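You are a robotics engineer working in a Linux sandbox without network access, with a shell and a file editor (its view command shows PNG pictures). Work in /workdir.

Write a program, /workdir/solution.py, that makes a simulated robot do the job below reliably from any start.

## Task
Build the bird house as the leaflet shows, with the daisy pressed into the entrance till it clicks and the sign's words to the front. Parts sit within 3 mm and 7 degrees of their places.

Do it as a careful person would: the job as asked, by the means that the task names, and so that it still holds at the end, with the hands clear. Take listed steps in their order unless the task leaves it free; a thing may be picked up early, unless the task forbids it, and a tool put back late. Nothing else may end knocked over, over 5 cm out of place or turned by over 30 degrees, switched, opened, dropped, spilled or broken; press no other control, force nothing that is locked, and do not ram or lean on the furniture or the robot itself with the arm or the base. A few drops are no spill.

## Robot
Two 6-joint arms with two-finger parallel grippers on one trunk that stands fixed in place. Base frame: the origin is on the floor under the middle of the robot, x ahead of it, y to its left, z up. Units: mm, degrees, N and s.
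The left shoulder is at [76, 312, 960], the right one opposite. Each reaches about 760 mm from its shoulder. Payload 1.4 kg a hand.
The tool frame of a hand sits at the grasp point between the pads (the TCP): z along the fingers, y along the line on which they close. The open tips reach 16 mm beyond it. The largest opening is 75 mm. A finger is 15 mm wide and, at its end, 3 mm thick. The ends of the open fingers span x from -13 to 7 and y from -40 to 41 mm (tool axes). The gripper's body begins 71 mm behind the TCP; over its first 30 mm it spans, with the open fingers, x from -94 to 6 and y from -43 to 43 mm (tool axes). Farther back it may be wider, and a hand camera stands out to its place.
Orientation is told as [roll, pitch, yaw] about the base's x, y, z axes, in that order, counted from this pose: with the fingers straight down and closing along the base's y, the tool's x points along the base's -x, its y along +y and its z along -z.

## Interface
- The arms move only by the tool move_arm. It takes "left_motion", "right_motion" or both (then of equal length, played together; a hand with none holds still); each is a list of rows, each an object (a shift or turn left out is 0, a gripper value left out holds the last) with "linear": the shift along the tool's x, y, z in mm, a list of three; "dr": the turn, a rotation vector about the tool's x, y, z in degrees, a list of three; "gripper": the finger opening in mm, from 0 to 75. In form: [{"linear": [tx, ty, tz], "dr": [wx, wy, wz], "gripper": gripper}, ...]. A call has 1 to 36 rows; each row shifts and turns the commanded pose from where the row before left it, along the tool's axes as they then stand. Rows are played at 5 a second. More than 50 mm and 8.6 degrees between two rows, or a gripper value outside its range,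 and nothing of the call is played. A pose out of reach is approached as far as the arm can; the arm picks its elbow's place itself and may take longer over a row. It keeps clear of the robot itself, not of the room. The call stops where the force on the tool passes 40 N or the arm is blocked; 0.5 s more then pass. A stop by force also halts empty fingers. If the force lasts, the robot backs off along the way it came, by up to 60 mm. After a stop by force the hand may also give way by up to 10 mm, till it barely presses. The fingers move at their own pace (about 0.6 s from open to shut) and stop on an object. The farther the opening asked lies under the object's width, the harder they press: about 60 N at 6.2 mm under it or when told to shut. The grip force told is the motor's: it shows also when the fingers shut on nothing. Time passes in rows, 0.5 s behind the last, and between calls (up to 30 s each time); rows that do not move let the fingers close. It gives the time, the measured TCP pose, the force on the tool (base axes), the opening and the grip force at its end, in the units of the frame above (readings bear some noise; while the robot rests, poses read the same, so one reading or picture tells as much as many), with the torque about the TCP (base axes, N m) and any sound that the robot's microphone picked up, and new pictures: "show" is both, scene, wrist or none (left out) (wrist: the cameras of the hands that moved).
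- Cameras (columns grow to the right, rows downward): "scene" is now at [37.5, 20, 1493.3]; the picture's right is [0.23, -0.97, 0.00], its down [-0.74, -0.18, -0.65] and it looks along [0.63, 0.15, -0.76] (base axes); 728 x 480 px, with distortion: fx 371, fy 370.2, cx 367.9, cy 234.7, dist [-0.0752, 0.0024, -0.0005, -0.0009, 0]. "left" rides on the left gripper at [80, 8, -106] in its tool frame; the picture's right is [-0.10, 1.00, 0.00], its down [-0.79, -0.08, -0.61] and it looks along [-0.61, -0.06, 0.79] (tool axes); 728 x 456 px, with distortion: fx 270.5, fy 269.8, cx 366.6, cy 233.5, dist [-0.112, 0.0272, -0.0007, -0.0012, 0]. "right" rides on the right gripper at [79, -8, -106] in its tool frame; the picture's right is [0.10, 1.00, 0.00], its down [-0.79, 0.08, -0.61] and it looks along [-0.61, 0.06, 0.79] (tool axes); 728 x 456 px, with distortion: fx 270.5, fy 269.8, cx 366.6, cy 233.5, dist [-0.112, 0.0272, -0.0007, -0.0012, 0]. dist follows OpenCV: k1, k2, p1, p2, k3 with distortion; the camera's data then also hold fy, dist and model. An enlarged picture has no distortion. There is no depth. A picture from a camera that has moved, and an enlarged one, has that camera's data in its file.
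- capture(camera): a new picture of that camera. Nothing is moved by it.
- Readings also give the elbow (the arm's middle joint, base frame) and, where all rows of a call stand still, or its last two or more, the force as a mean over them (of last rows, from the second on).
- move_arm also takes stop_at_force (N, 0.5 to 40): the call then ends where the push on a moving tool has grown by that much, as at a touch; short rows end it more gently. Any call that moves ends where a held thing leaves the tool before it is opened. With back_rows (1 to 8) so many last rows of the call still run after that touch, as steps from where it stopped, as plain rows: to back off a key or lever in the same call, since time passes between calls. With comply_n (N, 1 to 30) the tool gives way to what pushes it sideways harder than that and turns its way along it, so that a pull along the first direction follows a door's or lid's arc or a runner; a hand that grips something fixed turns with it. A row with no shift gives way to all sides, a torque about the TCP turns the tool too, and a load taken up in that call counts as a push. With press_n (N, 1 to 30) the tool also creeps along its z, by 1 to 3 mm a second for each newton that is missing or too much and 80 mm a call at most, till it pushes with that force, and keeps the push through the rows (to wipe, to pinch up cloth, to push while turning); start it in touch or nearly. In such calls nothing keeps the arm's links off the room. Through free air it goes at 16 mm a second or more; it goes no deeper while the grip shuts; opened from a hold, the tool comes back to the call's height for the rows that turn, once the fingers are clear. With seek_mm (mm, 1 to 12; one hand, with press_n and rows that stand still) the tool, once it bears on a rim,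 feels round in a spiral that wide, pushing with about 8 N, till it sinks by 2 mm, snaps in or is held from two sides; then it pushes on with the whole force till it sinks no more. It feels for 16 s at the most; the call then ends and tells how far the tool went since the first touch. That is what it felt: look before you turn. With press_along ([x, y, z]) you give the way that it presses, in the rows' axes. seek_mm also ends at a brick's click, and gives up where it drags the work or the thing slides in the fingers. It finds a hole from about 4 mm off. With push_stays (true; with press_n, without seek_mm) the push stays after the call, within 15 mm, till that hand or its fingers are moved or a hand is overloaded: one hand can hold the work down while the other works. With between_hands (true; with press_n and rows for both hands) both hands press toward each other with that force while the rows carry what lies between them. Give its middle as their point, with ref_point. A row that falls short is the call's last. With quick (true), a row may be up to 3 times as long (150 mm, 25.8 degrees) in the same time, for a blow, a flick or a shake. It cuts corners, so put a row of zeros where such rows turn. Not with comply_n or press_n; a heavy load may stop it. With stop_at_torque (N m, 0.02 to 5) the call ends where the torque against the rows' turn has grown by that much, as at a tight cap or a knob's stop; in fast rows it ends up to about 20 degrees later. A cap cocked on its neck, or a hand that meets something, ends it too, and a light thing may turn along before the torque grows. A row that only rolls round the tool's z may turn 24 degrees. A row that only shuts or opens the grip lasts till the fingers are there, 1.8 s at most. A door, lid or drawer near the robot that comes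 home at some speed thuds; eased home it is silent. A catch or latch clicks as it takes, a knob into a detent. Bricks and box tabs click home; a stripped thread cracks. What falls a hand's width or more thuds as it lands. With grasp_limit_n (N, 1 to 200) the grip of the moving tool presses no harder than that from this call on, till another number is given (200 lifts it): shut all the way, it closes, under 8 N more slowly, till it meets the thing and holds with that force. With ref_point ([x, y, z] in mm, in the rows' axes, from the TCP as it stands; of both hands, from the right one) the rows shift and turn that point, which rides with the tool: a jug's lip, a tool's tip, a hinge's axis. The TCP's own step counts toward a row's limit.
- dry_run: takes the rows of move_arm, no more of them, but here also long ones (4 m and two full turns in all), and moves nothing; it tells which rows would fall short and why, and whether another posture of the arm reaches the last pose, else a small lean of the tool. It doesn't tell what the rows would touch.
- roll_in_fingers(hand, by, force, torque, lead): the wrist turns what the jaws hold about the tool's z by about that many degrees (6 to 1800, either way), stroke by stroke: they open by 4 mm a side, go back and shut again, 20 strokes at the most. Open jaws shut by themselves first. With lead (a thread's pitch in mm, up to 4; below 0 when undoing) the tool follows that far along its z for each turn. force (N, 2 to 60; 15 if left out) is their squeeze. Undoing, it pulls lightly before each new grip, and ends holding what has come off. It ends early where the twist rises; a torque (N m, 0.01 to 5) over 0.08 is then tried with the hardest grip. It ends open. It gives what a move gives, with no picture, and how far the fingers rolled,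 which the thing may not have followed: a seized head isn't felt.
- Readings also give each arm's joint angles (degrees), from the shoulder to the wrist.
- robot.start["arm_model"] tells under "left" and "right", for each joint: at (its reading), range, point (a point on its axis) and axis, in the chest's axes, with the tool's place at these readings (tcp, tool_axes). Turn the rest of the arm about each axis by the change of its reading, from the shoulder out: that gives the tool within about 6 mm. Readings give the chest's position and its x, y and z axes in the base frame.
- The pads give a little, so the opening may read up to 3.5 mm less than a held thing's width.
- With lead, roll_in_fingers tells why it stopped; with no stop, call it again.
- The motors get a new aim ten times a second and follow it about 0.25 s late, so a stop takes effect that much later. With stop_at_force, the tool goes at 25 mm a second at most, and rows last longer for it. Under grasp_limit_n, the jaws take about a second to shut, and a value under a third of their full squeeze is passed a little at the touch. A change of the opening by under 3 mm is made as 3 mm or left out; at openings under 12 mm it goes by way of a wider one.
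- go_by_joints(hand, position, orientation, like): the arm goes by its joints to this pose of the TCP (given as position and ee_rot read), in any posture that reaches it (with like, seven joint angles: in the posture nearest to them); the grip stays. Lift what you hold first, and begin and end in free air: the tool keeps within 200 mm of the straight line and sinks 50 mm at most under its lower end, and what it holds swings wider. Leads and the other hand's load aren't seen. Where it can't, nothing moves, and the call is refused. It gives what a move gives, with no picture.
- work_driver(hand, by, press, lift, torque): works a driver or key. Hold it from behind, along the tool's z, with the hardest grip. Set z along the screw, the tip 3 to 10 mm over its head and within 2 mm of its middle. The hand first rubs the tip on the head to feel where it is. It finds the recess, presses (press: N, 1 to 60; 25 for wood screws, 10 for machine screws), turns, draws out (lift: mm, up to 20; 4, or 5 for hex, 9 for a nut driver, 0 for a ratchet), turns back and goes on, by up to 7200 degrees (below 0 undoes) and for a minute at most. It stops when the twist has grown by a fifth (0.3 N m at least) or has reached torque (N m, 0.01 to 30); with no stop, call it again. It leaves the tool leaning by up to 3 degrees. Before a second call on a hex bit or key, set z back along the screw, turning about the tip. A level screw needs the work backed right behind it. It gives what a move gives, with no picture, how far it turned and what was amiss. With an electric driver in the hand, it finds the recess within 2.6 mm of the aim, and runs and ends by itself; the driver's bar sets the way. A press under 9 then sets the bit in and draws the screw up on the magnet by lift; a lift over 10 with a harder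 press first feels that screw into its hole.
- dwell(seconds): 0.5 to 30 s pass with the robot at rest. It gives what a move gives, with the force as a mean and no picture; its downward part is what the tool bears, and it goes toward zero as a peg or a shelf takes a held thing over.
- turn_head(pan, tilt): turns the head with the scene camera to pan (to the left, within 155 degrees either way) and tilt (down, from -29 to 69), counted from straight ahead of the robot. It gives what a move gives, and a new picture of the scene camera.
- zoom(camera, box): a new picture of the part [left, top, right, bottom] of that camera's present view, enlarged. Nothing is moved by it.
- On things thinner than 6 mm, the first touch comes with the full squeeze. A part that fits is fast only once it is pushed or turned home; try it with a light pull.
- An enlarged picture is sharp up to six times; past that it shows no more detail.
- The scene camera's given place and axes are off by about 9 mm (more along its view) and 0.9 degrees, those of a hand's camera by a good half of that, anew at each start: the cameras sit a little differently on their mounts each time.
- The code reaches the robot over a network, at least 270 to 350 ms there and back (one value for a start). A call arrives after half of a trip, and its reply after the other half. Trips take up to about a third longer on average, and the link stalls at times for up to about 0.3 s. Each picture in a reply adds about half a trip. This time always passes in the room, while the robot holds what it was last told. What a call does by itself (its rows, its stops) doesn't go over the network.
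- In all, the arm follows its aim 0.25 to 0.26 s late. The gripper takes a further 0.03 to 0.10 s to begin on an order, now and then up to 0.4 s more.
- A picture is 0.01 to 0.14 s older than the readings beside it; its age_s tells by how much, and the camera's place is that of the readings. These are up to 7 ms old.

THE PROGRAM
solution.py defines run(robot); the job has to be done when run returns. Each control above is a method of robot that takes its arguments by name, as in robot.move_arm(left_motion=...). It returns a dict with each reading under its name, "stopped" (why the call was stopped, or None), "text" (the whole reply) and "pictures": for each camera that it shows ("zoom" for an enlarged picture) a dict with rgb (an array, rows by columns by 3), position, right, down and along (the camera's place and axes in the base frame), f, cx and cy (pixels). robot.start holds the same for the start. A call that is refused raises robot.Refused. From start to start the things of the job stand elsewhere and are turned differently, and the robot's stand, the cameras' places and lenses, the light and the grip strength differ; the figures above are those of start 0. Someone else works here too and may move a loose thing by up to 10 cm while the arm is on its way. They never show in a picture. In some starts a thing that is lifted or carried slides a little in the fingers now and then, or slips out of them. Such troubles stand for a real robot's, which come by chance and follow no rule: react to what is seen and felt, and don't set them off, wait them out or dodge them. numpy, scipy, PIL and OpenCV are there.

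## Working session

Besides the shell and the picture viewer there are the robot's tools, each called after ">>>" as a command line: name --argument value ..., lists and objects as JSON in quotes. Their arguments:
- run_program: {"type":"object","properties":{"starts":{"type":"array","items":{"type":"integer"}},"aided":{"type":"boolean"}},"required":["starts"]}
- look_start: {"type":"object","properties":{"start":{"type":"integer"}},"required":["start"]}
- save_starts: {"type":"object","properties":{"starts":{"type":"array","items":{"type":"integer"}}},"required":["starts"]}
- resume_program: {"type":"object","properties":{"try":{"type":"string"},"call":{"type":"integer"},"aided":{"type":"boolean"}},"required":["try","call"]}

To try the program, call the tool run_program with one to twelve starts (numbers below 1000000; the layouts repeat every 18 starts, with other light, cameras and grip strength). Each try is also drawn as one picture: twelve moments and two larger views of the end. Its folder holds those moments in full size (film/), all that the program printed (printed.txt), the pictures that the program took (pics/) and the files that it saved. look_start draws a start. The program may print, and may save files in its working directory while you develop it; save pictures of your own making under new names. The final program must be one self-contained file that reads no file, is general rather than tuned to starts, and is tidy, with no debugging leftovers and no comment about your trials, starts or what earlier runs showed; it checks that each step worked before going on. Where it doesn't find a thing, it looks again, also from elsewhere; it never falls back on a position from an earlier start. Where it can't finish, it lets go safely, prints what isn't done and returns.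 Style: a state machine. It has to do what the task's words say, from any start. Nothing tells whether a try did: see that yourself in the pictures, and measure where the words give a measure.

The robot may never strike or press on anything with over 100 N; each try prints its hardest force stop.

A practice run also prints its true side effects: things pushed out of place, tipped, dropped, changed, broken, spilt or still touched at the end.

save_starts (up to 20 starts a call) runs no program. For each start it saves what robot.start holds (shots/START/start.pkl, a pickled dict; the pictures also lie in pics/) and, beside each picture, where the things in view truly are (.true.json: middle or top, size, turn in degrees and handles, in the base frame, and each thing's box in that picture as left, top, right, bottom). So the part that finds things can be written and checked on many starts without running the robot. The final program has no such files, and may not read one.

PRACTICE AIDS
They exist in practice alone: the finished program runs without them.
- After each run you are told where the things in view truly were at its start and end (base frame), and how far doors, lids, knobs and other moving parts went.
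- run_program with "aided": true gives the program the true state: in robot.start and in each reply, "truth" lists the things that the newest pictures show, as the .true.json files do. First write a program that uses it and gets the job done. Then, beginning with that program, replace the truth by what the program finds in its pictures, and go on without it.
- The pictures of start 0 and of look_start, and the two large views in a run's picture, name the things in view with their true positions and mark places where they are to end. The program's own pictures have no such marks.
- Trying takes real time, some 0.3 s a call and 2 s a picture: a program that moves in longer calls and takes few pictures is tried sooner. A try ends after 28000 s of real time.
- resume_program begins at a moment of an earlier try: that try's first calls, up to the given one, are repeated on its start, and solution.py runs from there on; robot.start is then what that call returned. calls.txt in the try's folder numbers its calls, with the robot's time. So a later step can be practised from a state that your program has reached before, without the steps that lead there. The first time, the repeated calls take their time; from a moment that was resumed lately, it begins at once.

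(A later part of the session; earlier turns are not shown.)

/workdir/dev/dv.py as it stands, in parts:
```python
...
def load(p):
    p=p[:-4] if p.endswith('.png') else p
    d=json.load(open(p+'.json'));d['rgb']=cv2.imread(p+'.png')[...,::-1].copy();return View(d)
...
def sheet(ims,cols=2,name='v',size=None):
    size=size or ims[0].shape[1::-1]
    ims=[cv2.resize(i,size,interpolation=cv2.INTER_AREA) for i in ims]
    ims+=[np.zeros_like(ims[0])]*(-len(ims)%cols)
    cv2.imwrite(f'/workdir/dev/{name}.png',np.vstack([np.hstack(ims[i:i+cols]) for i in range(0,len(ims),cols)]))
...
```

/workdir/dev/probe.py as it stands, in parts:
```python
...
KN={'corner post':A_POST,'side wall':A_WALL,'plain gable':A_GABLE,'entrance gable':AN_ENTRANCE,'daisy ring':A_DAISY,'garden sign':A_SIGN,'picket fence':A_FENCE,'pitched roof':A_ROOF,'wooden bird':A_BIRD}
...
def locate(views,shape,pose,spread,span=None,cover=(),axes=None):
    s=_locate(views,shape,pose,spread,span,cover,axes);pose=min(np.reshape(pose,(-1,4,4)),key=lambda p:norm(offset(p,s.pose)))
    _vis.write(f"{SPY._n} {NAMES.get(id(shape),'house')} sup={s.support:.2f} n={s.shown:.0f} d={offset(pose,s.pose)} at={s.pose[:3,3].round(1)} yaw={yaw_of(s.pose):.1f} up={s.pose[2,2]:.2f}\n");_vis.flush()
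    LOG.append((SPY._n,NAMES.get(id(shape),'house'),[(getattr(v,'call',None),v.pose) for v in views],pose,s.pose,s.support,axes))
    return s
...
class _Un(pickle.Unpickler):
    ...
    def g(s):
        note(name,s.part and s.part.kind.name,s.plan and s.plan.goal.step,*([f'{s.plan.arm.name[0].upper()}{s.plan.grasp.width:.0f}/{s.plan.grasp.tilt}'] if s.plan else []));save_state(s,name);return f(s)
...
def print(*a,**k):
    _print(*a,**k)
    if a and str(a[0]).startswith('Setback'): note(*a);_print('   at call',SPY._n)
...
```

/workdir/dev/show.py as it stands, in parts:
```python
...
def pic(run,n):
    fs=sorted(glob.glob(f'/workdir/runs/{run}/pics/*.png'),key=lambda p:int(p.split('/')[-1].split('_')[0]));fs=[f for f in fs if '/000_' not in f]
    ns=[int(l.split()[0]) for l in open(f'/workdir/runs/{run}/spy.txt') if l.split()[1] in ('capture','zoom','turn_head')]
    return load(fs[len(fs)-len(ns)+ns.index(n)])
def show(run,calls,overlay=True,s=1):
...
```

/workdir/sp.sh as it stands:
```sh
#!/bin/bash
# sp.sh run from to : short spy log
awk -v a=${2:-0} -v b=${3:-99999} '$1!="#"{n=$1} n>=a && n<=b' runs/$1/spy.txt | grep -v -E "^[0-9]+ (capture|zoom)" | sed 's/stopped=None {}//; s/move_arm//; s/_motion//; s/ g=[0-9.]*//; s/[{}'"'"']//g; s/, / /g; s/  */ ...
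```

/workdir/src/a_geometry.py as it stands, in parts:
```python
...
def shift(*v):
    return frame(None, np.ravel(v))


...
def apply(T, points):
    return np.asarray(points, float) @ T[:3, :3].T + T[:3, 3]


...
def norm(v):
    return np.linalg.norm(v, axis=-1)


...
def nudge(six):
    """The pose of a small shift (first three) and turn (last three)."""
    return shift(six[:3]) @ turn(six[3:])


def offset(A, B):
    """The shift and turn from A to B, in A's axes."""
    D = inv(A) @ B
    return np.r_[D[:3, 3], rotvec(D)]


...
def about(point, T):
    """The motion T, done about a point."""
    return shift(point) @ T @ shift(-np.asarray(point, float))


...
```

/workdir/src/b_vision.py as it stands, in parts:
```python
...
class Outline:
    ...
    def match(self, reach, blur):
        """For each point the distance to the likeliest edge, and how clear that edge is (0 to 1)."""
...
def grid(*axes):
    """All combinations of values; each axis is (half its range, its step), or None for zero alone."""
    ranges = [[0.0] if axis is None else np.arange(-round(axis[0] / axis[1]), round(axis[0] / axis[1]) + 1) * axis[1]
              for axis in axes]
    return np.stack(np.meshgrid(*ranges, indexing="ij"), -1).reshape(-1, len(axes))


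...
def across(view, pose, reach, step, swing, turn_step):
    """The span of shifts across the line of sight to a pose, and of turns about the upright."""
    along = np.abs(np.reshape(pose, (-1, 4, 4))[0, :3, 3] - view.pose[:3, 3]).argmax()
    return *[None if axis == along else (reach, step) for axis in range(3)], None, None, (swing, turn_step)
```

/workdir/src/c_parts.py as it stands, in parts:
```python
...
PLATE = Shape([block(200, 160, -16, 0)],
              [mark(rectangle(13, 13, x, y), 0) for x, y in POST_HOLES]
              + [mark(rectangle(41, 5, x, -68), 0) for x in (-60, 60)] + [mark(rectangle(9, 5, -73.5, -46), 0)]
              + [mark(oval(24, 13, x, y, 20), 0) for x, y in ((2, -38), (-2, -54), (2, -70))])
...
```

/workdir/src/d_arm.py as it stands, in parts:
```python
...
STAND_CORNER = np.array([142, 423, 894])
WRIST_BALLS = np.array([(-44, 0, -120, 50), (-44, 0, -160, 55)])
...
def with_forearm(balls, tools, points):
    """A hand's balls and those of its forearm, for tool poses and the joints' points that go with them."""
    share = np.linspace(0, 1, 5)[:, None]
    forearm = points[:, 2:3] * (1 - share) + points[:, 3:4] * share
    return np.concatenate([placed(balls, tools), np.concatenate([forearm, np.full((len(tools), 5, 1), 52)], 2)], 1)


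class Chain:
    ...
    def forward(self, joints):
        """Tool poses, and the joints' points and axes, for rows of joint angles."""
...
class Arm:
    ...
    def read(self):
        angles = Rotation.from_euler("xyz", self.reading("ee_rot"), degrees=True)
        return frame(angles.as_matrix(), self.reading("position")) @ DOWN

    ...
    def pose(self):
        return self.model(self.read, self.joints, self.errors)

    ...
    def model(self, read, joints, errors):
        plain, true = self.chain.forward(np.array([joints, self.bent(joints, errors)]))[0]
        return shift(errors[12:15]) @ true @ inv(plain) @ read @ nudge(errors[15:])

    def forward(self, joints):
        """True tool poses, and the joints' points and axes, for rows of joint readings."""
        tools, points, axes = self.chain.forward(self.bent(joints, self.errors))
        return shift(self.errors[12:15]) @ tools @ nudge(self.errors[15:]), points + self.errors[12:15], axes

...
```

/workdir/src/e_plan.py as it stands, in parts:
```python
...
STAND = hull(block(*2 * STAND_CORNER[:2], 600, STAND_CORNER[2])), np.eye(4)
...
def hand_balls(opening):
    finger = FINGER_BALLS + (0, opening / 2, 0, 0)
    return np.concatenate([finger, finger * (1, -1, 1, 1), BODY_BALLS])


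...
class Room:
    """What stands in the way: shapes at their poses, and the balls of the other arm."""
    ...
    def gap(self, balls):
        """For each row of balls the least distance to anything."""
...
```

```bash
cd /workdir && ./sp.sh 028_start25 452 464 170; awk '$1>=452 && $1<=466' runs/028_start25/vision.txt | cut -c1-170; echo; ./sp.sh 028_start21 738 752 170;  awk '$1>=742 && $1<=752' runs/028_start21/vision.txt | cut -c1-170
```

```text
452 left: 36 t=820.8 p=[313.1 473.5 1002.1] r=[7.1 -4.6 37.2] f=[1.2 0.6 0.0] gap=74.9 
453 left: 12 t=824.1 p=[182.1 528.7 1019.4] r=[1.5 2.9 52.7] f=[0.7 0.0 0.1] gap=74.9 
454 turn_head pan: 0 tilt: 52 t=825.5 p=[184.5 -514.5 1020.4] r=[1.1 -3.9 -54.8] f=[0.0 -0.1 0.4] gap=28.3 
# choose entrance gable None
# pick daisy 8 R30/-20
457 right: 15 t=836.9 p=[359.1 -496.1 832.8] r=[4.0 19.1 -108.1] f=[-0.2 -0.7 0.8] gap=44.1 
460 right: 2 t=839.7 p=[357.7 -493.9 866.6] r=[3.6 19.3 -108.2] f=[-3.4 2.2 -1.2] gap=44.1 
# Setback: the daisy is not where it was.
# recover daisy 8 R30/-20
# survey daisy 8 R30/-20
463 right: 14 t=845.0 p=[184.8 -514.8 1020.6] r=[1.3 -3.7 -55.0] f=[2.1 -2.0 0.6] gap=44.1 
464 turn_head pan: 0 tilt: 52 t=846.4 p=[185.1 -514.6 1020.5] r=[1.4 -3.7 -55.1] f=[0.1 0.6 -0.8] gap=44.1 
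455 plate sup=0.98 n=158 d=[ 0.04  0.01  0.07  0.   -0.    0.  ] at=[427.1 -37.6 766.1] yaw=-89.9 up=1.00
455 left sup=0.86 n=417 d=[-0.02 -0.02  0.03  0.   -0.    0.01] at=[503.2 231.4 756. ] yaw=-88.6 up=1.00
455 right sup=0.71 n=156 d=[ 0.07 -0.    0.02  0.   -0.   -0.04] at=[ 513.  -360.6  756. ] yaw=-89.3 up=1.00
456 post sup=0.94 n=85 d=[-0.16  0.12  0.02 -0.32 -0.1   0.18] at=[406.9   4.8 765. ] yaw=-89.8 up=1.00
456 post sup=0.75 n=70 d=[ 0.06  0.12 -0.01  0.02  0.33  0.81] at=[490.9 -79.6 765.5] yaw=0.1 up=1.00
456 post sup=0.84 n=70 d=[ 0.26  0.13  0.13 -0.17  0.28 -1.68] at=[491.2   4.5 766. ] yaw=-0.2 up=1.00
456 post sup=0.91 n=84 d=[-0.19  0.12 -0.03 -0.16  0.07 -1.53] at=[407.1 -79.4 765. ] yaw=-92.0 up=1.00
456 side wall sup=0.85 n=21 d=[-0.08 -0.04 -0.01  0.18 -0.05  0.16] at=[448.9 -79.4 766.1] yaw=0.2 up=1.00
456 side wall sup=0.83 n=19 d=[-0.26  0.05 -0.05 -0.22 -0.49  0.26] at=[448.6   4.2 765.9] yaw=-0.2 up=1.00
456 plain gable sup=0.72 n=35 d=[ 0.01  0.22 -0.15  0.07  0.25 -0.48] at=[490.7 -38.  765.7] yaw=90.2 up=1.00
456 entrance gable sup=0.81 n=158 d=[ 0.07 -0.24 -0.01 -0.34 -0.03 -0.04] at=[406.8 -37.  766.3] yaw=-90.6 up=1.00
459 right sup=0.38 n=75 d=[ 2.03 -2.14 -0.27 -0.07 -0.05 -0.24] at=[ 510.8 -362.7  755.7] yaw=-89.6 up=1.00
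459 daisy sup=0.12 n=374 d=[ 2.06  1.65  1.12  0.27 -0.2  -0.31] at=[ 370.9 -483.9  765.6] yaw=-19.6 up=1.00
462 right sup=0.39 n=88 d=[ 1.68 -3.75  0.46 -0.07 -0.19 -0.12] at=[ 509.2 -362.4  756.5] yaw=-89.4 up=1.00
462 daisy sup=0.14 n=381 d=[ 2.91  1.09  0.62  0.26  0.23 -1.25] at=[ 371.6 -484.7  765.1] yaw=-20.6 up=1.00
465 plate sup=0.97 n=158 d=[-0.04 -0.01  0.05  0.   -0.   -0.  ] at=[427.  -37.6 766.1] yaw=-89.9 up=1.00
465 left sup=0.86 n=417 d=[ 0.01  0.    0.03  0.   -0.    0.  ] at=[503.2 231.4 756. ] yaw=-88.6 up=1.00
465 right sup=0.68 n=161 d=[-0.03 -0.06  0.02  0.   -0.   -0.  ] at=[ 512.9 -360.6  756. ] yaw=-89.3 up=1.00
466 daisy sup=0.88 n=372 d=[-0.84  1.57 -0.55 -0.02 -0.01 -4.38] at=[ 368.5 -484.8  764.5] yaw=25.6 up=1.00
466 daisy sup=0.87 n=372 d=[ 0.06 -0.41 -0.52 -0.01 -0.01  0.  ] at=[ 368.5 -484.7  764.5] yaw=25.6 up=1.00
466 daisy sup=0.88 n=369 d=[-0.61 -1.08 -3.87 -0.43 -0.18 -4.3 ] at=[ 370.1 -487.   761.1] yaw=25.7 up=1.00

738 right: 8 t=1500.0 p=[354.0 99.4 889.5] r=[0.4 -9.5 91.1] f=[-0.5 -0.6 -1.0] gap=14.1 
# check sign 9 R6/0.0
# seat (np.True_ array([-1.2 0.5 0.6 0.8 0.8 -0.2]))
# survey sign 9 R6/0.0
741 right: 36 t=1509.7 p=[392.4 -417.0 1014.1] r=[0.6 -6.0 0.2] f=[-2.2 0.6 -2.0] gap=14.1 
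742 right: 19 t=1514.3 p=[176.4 -524.3 1020.3] r=[0.5 -1.1 -53.8] f=[0.3 -1.8 0.7] gap=14.1 
743 turn_head pan: 18 tilt: 52 t=1515.7 p=[176.2 -524.5 1020.3] r=[0.5 -1.1 -53.9] f=[1.0 0.4 0.5] gap=14.1 
# choose sign None
# pick fence None R5/40
746 right: 28 t=1532.4 p=[256.5 -220.4 839.2] r=[-2.9 -41.0 86.2] f=[0.3 -1.5 -1.7] gap=18.9 
749 right: 3 t=1535.2 p=[256.6 -221.7 870.6] r=[-2.6 -40.9 86.1] f=[0.8 0.3 -1.1] gap=18.9 
# Setback: the fence is not where it was.
# recover fence None R5/40
# survey fence None R5/40
752 right: 28 t=1543.0 p=[174.9 -524.4 1020.6] r=[0.8 -1.2 -53.7] f=[0.0 -2.1 1.3] gap=18.9 
744 plate sup=0.99 n=149 d=[-0.    0.01  0.03  0.   -0.   -0.01] at=[424.6  28.1 766. ] yaw=-89.9 up=1.00
744 left sup=0.81 n=417 d=[ 0.01 -0.01  0.03  0.    0.    0.01] at=[352.9 306.3 756. ] yaw=-92.5 up=1.00
744 right sup=0.72 n=153 d=[-0.    0.03  0.03 -0.   -0.   -0.  ] at=[ 373.3 -269.2  756. ] yaw=-96.4 up=1.00
745 post sup=0.90 n=92 d=[ 0.01  0.12 -0.04  0.5   0.02  1.28] at=[404.7  70.2 765.1] yaw=2.6 up=1.00
745 post sup=0.90 n=68 d=[ 0.01  0.48 -0.03  0.17  0.1   0.71] at=[488.9 -13.8 765.8] yaw=-0.7 up=1.00
745 post sup=0.80 n=72 d=[-0.07  0.3  -0.09  0.14  0.2  -0.72] at=[488.7  70.4 765.1] yaw=-0.5 up=1.00
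745 post sup=0.80 n=92 d=[ 0.25  0.14  0.05  0.6  -0.05 -0.08] at=[404.6 -13.7 765.8] yaw=-0.3 up=1.00
745 side wall sup=0.86 n=30 d=[-0.23 -0.1  -0.05  0.11 -0.28  0.1 ] at=[446.4 -13.9 766.1] yaw=0.4 up=1.00
745 side wall sup=0.82 n=33 d=[0.17 0.45 0.07 0.37 0.43 0.4 ] at=[446.9  70.7 766.3] yaw=-0.2 up=1.00
745 plain gable sup=0.68 n=36 d=[ 0.17  0.1  -0.09  0.27 -0.07 -0.15] at=[488.4  29.  765.9] yaw=89.5 up=1.00
745 entrance gable sup=0.79 n=45 d=[ 0.34 -0.09 -0.08 -0.19  0.32 -0.01] at=[404.5  27.9 766.5] yaw=-90.9 up=1.00
745 daisy sup=0.83 n=274 d=[-0.79 -0.01 -0.02  0.15  0.53 -0.27] at=[402.5  27.9 850.1] yaw=89.5 up=-0.01
745 sign sup=0.87 n=167 d=[ 1.11  0.25 -0.25  0.14 -0.48  0.43] at=[379.2 101.6 766.4] yaw=-89.7 up=1.00
748 right sup=0.18 n=83 d=[-0.34  0.68  0.26 -0.01  0.02 -0.93] at=[ 374.  -269.   756.3] yaw=-97.3 up=1.00
748 fence sup=0.37 n=74 d=[ 0.6  -7.14  1.21 -0.17  0.28  3.58] at=[ 266.6 -173.2  769.1] yaw=-92.8 up=1.00
751 right sup=0.22 n=88 d=[ 0.09 -2.66  0.08 -0.01 -0.02  0.89] at=[ 370.7 -269.   756.1] yaw=-95.5 up=1.00
751 fence sup=0.33 n=89 d=[-0.33 -6.82  0.19 -0.15 -0.03  3.17] at=[ 267.  -172.3  768.1] yaw=-93.3 up=1.00
```

```bash
cd /workdir && python - <<'P'
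import sys;__name__='x'
exec(open('/workdir/dev/show.py').read())
ims=show('028_start25',[458,459])+show('028_start21',[747,748]);sheet(ims,2,size=(728,456))
P
for r in 25 21; do echo == $r; awk '$1>=20 && $1<=62' runs/028_start$r/vision.txt | grep " plate" | cut -c1-150; done
```

```text
== 25
29 plate sup=0.98 n=225 d=[-14.57  28.12  -5.21   3.45   0.82  -2.31] at=[483.  -36.5 760.8] yaw=-13.1 up=1.00
31 plate sup=0.98 n=215 d=[-0.5   0.89 -0.49  0.12  0.03  0.06] at=[491.7 -65.9 765.5] yaw=-10.7 up=1.00
33 plate sup=0.99 n=206 d=[ 1.29  1.1   1.58  0.03 -0.42 -0.05] at=[493.5 -66.  767.6] yaw=-10.8 up=1.00
42 plate sup=0.94 n=226 d=[-13.95  35.04   7.85   3.31  -1.72   0.43] at=[484.9 -29.8 773.8] yaw=-10.4 up=1.00
44 plate sup=0.98 n=206 d=[ 0.8   0.63 -0.21  0.46 -0.15 -0.1 ] at=[492.9 -66.4 765.8] yaw=-10.9 up=1.00
46 plate sup=0.99 n=202 d=[ 0.46  0.98  1.05  0.   -0.17 -0.15] at=[492.7 -66.  767.1] yaw=-10.9 up=1.00
50 plate sup=0.99 n=211 d=[ 0.    0.01  0.06 -0.   -0.   -0.  ] at=[492.  -66.8 766.1] yaw=-10.8 up=1.00
== 21
30 plate sup=0.99 n=223 d=[  8.67 -24.27   1.    -0.95  -1.19   1.  ] at=[328.1   9.6 767. ] yaw=-97.8 up=1.00
32 plate sup=0.99 n=207 d=[-0.66 -0.4  -0.88 -0.02 -0.13  0.05] at=[353.1  15.2 765.1] yaw=-98.8 up=1.00
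34 plate sup=0.99 n=209 d=[ 0.82  0.04  1.41  0.18 -0.41  0.  ] at=[353.3  13.6 767.4] yaw=-98.8 up=1.00
43 plate sup=0.98 n=211 d=[ -6.98 -23.1    4.16  -0.12   1.16   1.14] at=[331.6  24.9 770.2] yaw=-97.7 up=1.00
45 plate sup=0.98 n=208 d=[-0.42 -0.78 -0.32  0.01  0.2  -0.08] at=[352.7  15.  765.7] yaw=-98.9 up=1.00
47 plate sup=0.98 n=212 d=[-1.46 -0.14  2.32  0.24  0.32 -0.26] at=[353.5  15.9 768.3] yaw=-99.1 up=1.00
51 plate sup=0.99 n=212 d=[-0.04  0.03 -0.03 -0.    0.    0.  ] at=[353.4  14.5 766. ] yaw=-98.8 up=1.00
62 plate sup=0.98 n=249 d=[-1.93 -1.08 -0.57 -0.12  0.18  0.09] at=[352.6  16.6 765.4] yaw=-98.8 up=1.00
```

View /workdir/dev/v.png

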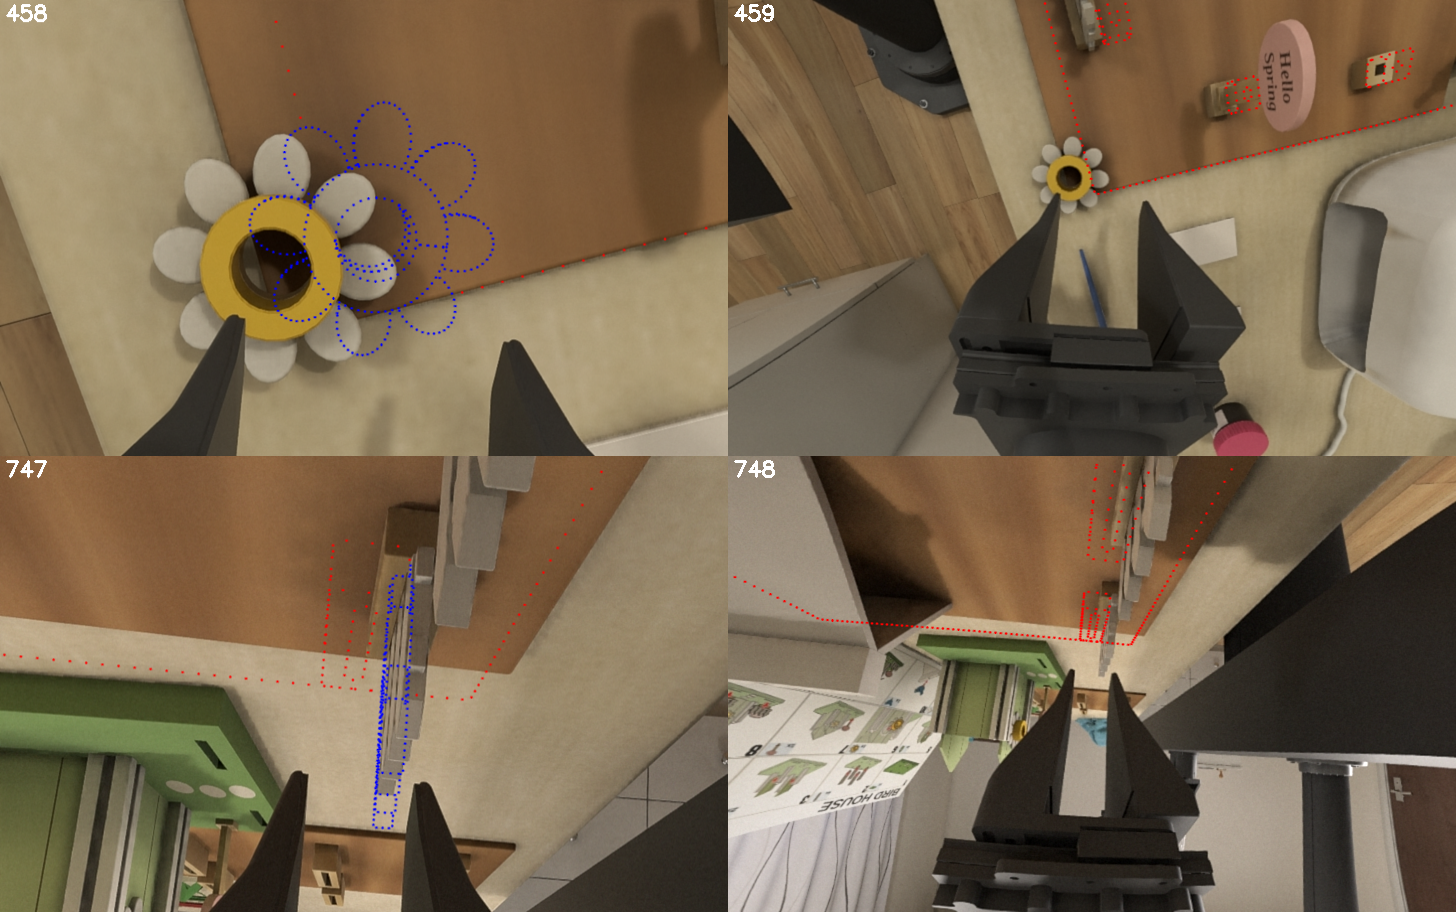

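```bash
cd /workdir && cat > dev/st.py <<'P'
# load pickled job states offline
import io,zlib
class _Un(pickle.Unpickler):
    def persistent_load(s,i):
        return {'K':lambda:[k for k in KN.values() if k.name==i[1:]][0],'L':lambda:s.link,'T':lambda:globals()[i[1:]],'N':lambda:None}[i[0]]()
def states(run): return pickle.load(open(f'/workdir/runs/{run}/states.pkl','rb'))
def state(S,key):
    u=_Un(io.BytesIO(zlib.decompress(S[key])));u.link=None;return u.load()
def sigma(arm,q):
    read=arm.chain.forward(q[None])[0][0];g=arm.model(read,q,arm.errors)
    J=np.array([offset(g,arm.model(read,q,arm.errors+s))/0.1 for s in np.eye(21)*0.1]).T
    return np.sqrt(np.diag(J@arm.covariance@J.T))
P
cat > dev/t25.py <<'P'
exec(open('/workdir/dev/drylib.py').read());exec(open('/workdir/dev/st.py').read())
for run,c in (('028_start25',457),('028_start21',746)):
    S,PL=states(run);k=max(k for k in S if k[0]<=c);job=state(S,k);arm=job.hands[1]
    q=[p[4] for p in PL if p[0]==c][0];print(run,k,q,sigma(arm,q).round(1),arm.errors.round(1))
    print('   cal joints',[p[4].round().tolist() for p in PL if p[1]=='right' and 30<p[0]<50][-4:])
# base-sighting innovations at picks in all recent runs
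import glob
for f in sorted(glob.glob('/workdir/runs/02[458]*/vision.txt')):
    o=[]
    for l in open(f):
        m=re.match(r'(\d+) (left|right) sup=(\S+) n=(\d+) d=\[(.*?)\]',l)
        if m and int(m[1])>55:
            d=np.array(m[5].split(),float)
            if norm(d[:3])>1 or float(m[3])<.5: o.append(f'{m[2][0]}{norm(d[:3]):.0f}'+('!' if float(m[3])<.5 else ''))
    print(f.split('/')[-2],' '.join(o))
P
OMP_NUM_THREADS=1 python dev/t25.py
```

```text
028_start25 (456, 'pick') [-47.7  35.5  98.3  52.3  71.5  60. ] [5.9 7.2 1.8 0.5 0.3 0.8] [ -0.6   0.    0.3   2.9   1.8  -0.6  -0.1  -0.1   0.2  -0.   -0.1  -0.   19.3 -11.7   0.3  -1.4  -1.2   0.2  -0.3   0.3   0. ]
   cal joints [[28.0, 29.0, 74.0, 65.0, 90.0, 0.0], [28.0, 35.0, 70.0, 65.0, 84.0, -36.0], [41.0, 26.0, 86.0, 52.0, 102.0, 46.0], [-60.0, 2.0, 93.0, 81.0, 89.0, -5.0]]
028_start21 (745, 'pick') [  1.3 -10.4 151.6  30.6  49.6 -80.8] [1.8 3.  2.2 0.5 0.4 0.5] [-0.2 -0.5  0.2  1.1  1.   0.7  0.1 -0.2  0.5 -0.  -0.4 -0.1 23.   0.9 -0.3  0.5 -0.1  3.  -0.1 -0.1  0. ]
   cal joints [[47.0, 15.0, 93.0, 60.0, 90.0, 0.0], [45.0, 21.0, 90.0, 62.0, 84.0, -38.0], [60.0, 13.0, 104.0, 50.0, 102.0, 46.0], [-61.0, 5.0, 90.0, 84.0, 89.0, -7.0]]
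024_start0 l7 l5 l5 l5 l6 l4 l2 r4 r2! r4 r8 r8! r3 r4 r4
024_start1 l4! l3! l13! l13! l6 l10 l5 l5 r1 r2! r2 r3 r2
024_start2 l3 l3 l1 l2 l5 l5 l2 l3 r4 r4! r1 r6 r3 r7 r3 r2 r2 r1 r1 r1 r2 r1 r1 r1 r1 r1 r2 r7 r3 r2 r2 r1 r1 r1 r6! r3! r4! r5! r3! r5! r4! r5! r3! r4! r4! r5! r3! r3! r4! r3! r4! r3! r4! r4! r5!
024_start3 l4 l7 l5 l6 l3 l3 l3 l3 r3 r5 r4! r4 r4 r3
025_start1 l11 l13 l11! l6 l8 l6 l7 r2 r4! r3 r4 r1 r2 r3 r2 r1 r4 r3
025_start3 
025_start7 l7 l6 l6 l7 l3 l4
025_start8 l5 l5 l6 l4 l6 l4 l3 r4
028_start11 r1
028_start21 l7 l5 l6 l4 l4 l2 l3 r7 r6 r6 r5 r10 r1! r3! r6! r6! r3! r6! r5! r7! r2! r2! r3! r3! r1! r5!
028_start25 l3 l6 l8 l5 l4 l4 l3 r3! r4! r4! r4! r2! r3! r5! r4! r4! r4! r3! r5! r2! r3!
028_start4 l5 l3 l5 l3 l2 l2 l4 r8! r5 r3 r8 r9 r7 r8 r1 r7 r7
028_start44 l3 l5 l6 l4 l5 l3 l2 r5 r3! r4 r6 r5 r7! r3
028_start6 l8 l11 l10! l9 l6 l5 l4 r3! r5 r5 r6 r4 r4
```

```bash
cd /workdir && cat > dev/t24.py <<'P'
import sys;sys.argv=sys.argv[:1];__name__='x'
exec(open('/workdir/dev/show.py').read())
rng=np.random.default_rng(0)
cases=[]
for run,cs in (('028_start11',(82,84,86)),('028_start25',(29,31,33,42,44,46)),('028_start21',(30,32,34,43,45,47))):
    L=pickle.load(open(f'/workdir/runs/{run}/log.pkl','rb'))
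    for c in cs:
        e=[e for e in L if e[0]==c and e[1]=='plate'][0];v=pic(run,c);v.pose=e[2][0][1]
        for k in range(3):
            err=np.r_[rng.normal(0,(16,16,9)),rng.normal(0,(2.5,2.5,2))]
            cases.append((v,about(e[4][:3,3],nudge(err))@e[4]))
def A(v,p): return locate([v],PLATE,p,(20,20,12,4,4,5),across(v,p,42,2,8,2))
def B(v,p): return locate([v],PLATE,[shift(s)@p for s in grid((28,28),(28,28),(12,12))],(20,20,12,4,4,5),across(v,p,14,2,6,2))
def C(v,p): 
    s=B(v,p);return max(s,locate([v],PLATE,[s.pose@nudge(d) for d in grid(None,None,(6,6),(3,3),(3,3),None)],(10,10,8,4,4,5),across(v,p,6,1,3,1)),key=lambda s:s.support) if s.support<.8 else s
def D(v,p): return locate([v],PLATE,[p@nudge(s) for s in grid((28,28),(28,28),(12,12),(3,3),(3,3),None)],(20,20,12,4,4,5),across(v,p,14,2,6,3))
for f in (A,B,C,D):
    t=time.time();r=[f(*c).support for c in cases];print(f.__name__,sum(x>.85 for x in r),len(r),np.sort(r)[:8].round(2),f'{(time.time()-t)/len(r):.1f}s',flush=True)
P
OMP_NUM_THREADS=1 python dev/t24.py
```

```text
A 30 45 [0.16 0.19 0.2  0.21 0.24 0.25 0.3  0.3 ] 0.1s
B 41 45 [0.28 0.45 0.47 0.48 0.94 0.94 0.94 0.96] 0.5s
C 45 45 [0.94 0.94 0.94 0.96 0.96 0.96 0.96 0.96] 0.5s
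D 44 45 [0.55 0.94 0.94 0.94 0.96 0.96 0.96 0.96] 3.5s
```

```bash
cd /workdir && cat > dev/t22.py <<'P'
exec(open('/workdir/dev/drylib.py').read());exec(open('/workdir/dev/st.py').read())
for run,cs in (('028_start21',(470,492,511,558,576)),('028_start4',(608,689,725)),('025_start8',(499,))):
    S,PL=states(run)
    for c in cs:
        k=max(k for k in S if k[0]<c);job=state(S,k);arm=job.hands[1]
        q=[p[4] for p in PL if p[0]==c][0][None];T,p,a=arm.chain.forward(q)
        b=with_forearm(WRIST_BALLS,T,p)[0];g=norm((np.abs(b[:,:3])-STAND_CORNER).clip(0))-b[:,3]
        cam=apply(T[0],(90,0,-118))
        ql=[p_[4] for p_ in PL if p_[0]<c and p_[1]=='left'][-1][None];Tl,pl,_=job.hands[0].chain.forward(ql)
        bl=with_forearm(hand_balls(3),Tl,pl)[0];br=with_forearm(hand_balls(28),T,p)[0]
        print(run,c,q[0].round(),'gaps',g.round(),'pts',p[0,3:].round().tolist(),'cam',cam.round(),'other',Room([],bl).gap(br[None]).round(),'allstand',Room([STAND]).gap(br[None]).round(),'shift',arm.errors[12:15].round())
P
OMP_NUM_THREADS=1 python dev/t22.py; ./sp.sh 028_start21 556 600 150 | grep -v "left: 1 "
```

```text
028_start21 470 [ 70.  14. 128.  -8. 151.  42.] gaps [ 74.  63. 270. 231. 192. 152. 114.] pts [[156.0, -33.0, 1059.0], [183.0, 43.0, 1036.0], [207.0, 18.0, 996.0]] cam [173.  20. 865.] other [36.] allstand [3.] shift [18.  2. -1.]
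028_start21 492 [ 70.  14. 127.  -5. 152.  43.] gaps [ 78.  68. 271. 233. 195. 158. 121.] pts [[155.0, -32.0, 1066.0], [182.0, 44.0, 1042.0], [205.0, 18.0, 1002.0]] cam [172.  21. 871.] other [36.] allstand [2.] shift [18.  2. -1.]
028_start21 511 [ 70.  16. 127.  -8. 151.  42.] gaps [ 70.  58. 268. 228. 188. 148. 109.] pts [[157.0, -28.0, 1055.0], [184.0, 48.0, 1031.0], [208.0, 23.0, 991.0]] cam [174.  24. 860.] other [34.] allstand [4.] shift [18.  2. -1.]
028_start21 558 [ 67.  15. 135. -22. 144.  41.] gaps [ 63.  46. 269. 223. 177. 131.  86.] pts [[162.0, -59.0, 1031.0], [195.0, 17.0, 1015.0], [217.0, -1.0, 971.0]] cam [178.  13. 843.] other [36.] allstand [8.] shift [18.  2. -1.]
028_start21 576 [ 69.  16. 134. -25. 146.  48.] gaps [ 64.  48. 268. 223. 177. 132.  87.] pts [[156.0, -51.0, 1033.0], [186.0, 27.0, 1023.0], [211.0, 10.0, 979.0]] cam [177.  47. 854.] other [28.] allstand [7.] shift [18.  2. -1.]
028_start4 608 [ 70.  15. 132. -20. 148.  37.] gaps [ 67.  53. 269. 226. 182. 139.  96.] pts [[155.0, -46.0, 1042.0], [184.0, 32.0, 1028.0], [209.0, 12.0, 986.0]] cam [178.  19. 855.] other [32.] allstand [8.] shift [17.  6. -0.]
028_start4 689 [ 67.   8. 142. -30. 143.  45.] gaps [ 70.  57. 275. 229. 184. 138.  92.] pts [[150.0, -86.0, 1038.0], [183.0, -9.0, 1035.0], [208.0, -22.0, 990.0]] cam [174.  18. 866.] other [36.] allstand [4.] shift [17.  6. -0.]
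028_start4 725 [ 67.  13. 140. -32. 142.  45.] gaps [ 65.  49. 271. 224. 177. 129.  82.] pts [[154.0, -73.0, 1028.0], [187.0, 4.0, 1025.0], [212.0, -8.0, 980.0]] cam [177.  33. 856.] other [30.] allstand [7.] shift [17.  6. -0.]
025_start8 499 [ 67.  58. 106. -74. 159. -59.] gaps [ 88.  43. 155. 102.  52.  14.  11.] pts [[205.0, 40.0, 882.0], [234.0, 108.0, 921.0], [269.0, 106.0, 882.0]] cam [278.  -8. 812.] other [36.] allstand [11.] shift [11. 11.  0.]
# carry daisy 8 R30/-20
558 right: 36 t=1097.9 p=[321.7 17.5 882.6] r=[19.6 -66.9 -14.3] f=[-0.1 -1.7 1.9] gap=28.1 TEXT right hand out of reach approached as far as the arm 
# Setback: the right arm was stopped on its way.
# recover daisy 8 R30/-20
559 left: 4 t=1101.5 p=[381.5 35.2 900.1] r=[-3.2 -71.2 -88.4] f=[-0.4 -0.4 -0.7] gap=3.0 
561 left: 8 t=1105.0 p=[379.3 77.1 911.4] r=[-5.1 -70.8 -86.4] f=[-0.1 -1.3 -0.7] gap=12.9 
# survey daisy 8 R30/-20
562 left: 34 t=1113.1 p=[166.3 526.8 1018.7] r=[-1.6 -0.2 56.9] f=[2.7 2.5 0.3] gap=12.9 
563 right: 36 t=1121.6 p=[392.0 -397.9 946.3] r=[-15.9 -26.5 -21.1] f=[-3.9 1.1 -1.7] gap=28.1 
564 right: 23 t=1127.0 p=[178.5 -524.6 1020.8] r=[0.9 -1.1 -54.3] f=[1.0 -1.0 1.9] gap=28.1 
565 turn_head pan: 18 tilt: 52 t=1128.4 p=[178.5 -524.6 1020.8] r=[0.9 -1.1 -54.4] f=[0.7 0.1 0.2] gap=28.1 
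# choose daisy None
# steady daisy 8 R30/0.0
568 left: 34 t=1138.0 p=[379.2 76.7 922.4] r=[-3.1 -71.6 -87.8] f=[3.1 1.1 0.1] gap=18.1 
571 left: 6 t=1141.7 p=[378.1 49.7 908.8] r=[-2.1 -71.5 -89.4] f=[-0.1 1.3 0.1] gap=18.1 
572 left: 5 t=1143.5 p=[378.1 36.4 900.6] r=[-5.0 -70.8 -87.3] f=[-1.0 -0.2 0.3] gap=18.1 
# carry daisy 8 R30/0.0
575 right: 36 t=1160.2 p=[439.2 -230.8 940.2] r=[-11.8 -47.1 -12.6] f=[2.5 0.5 0.3] gap=28.1 
576 right: 29 t=1166.3 p=[318.8 38.2 897.1] r=[42.0 -64.5 -37.2] f=[-0.2 0.4 0.9] gap=28.1 TEXT right hand out of reach approached as far as the arm c
# Setback: the right arm was stopped on its way.
# recover daisy 8 R30/0.0
577 left: 4 t=1170.0 p=[381.2 34.9 900.6] r=[-3.1 -70.8 -88.5] f=[0.1 0.4 -0.3] gap=3.0 
579 left: 8 t=1173.7 p=[380.0 77.1 911.5] r=[-4.7 -71.1 -86.8] f=[-0.2 0.0 -0.4] gap=12.9 
# survey daisy 8 R30/0.0
580 left: 34 t=1181.8 p=[168.0 524.1 1019.8] r=[-1.7 -0.1 57.0] f=[1.1 -0.3 -1.6] gap=12.9 
581 right: 36 t=1190.7 p=[410.2 -352.9 955.9] r=[-15.8 -34.2 -19.8] f=[1.2 1.0 0.3] gap=28.1 
582 right: 27 t=1197.0 p=[177.6 -521.4 1020.8] r=[0.5 -1.1 -54.3] f=[-0.3 2.5 -3.3] gap=28.1 
583 turn_head pan: 18 tilt: 52 t=1198.3 p=[177.8 -521.7 1020.6] r=[0.4 -1.2 -54.3] f=[0.5 1.5 -0.7] gap=28.1 
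# choose daisy None
# steady daisy 8 R30/0.0
586 left: 34 t=1208.3 p=[377.2 79.4 921.0] r=[-3.2 -71.8 -87.8] f=[-3.2 -0.5 -0.2] gap=18.1 
589 left: 6 t=1212.0 p=[378.6 52.6 909.5] r=[-2.5 -71.6 -89.0] f=[-3.8 1.8 -0.4] gap=18.1 
590 left: 5 t=1213.8 p=[378.0 35.8 900.9] r=[-2.8 -70.9 -88.8] f=[-2.5 1.2 0.9] gap=18.1 
# carry daisy 8 R30/0.0
597 right: 36 t=1235.0 p=[440.4 -229.5 939.5] r=[-12.0 -47.2 -12.6] f=[1.5 0.4 1.6] gap=27.0 
598 right: 29 t=1241.6 p=[320.9 36.4 859.0] r=[41.3 -64.4 -36.8] f=[0.5 -0.6 0.4] gap=27.0 
# mouth [[2.8 0.9 25.9]] rot [8. 1.1 8.4] lag [ 1.1 0. -0. ]
# insert daisy 8 R30/0.0
```

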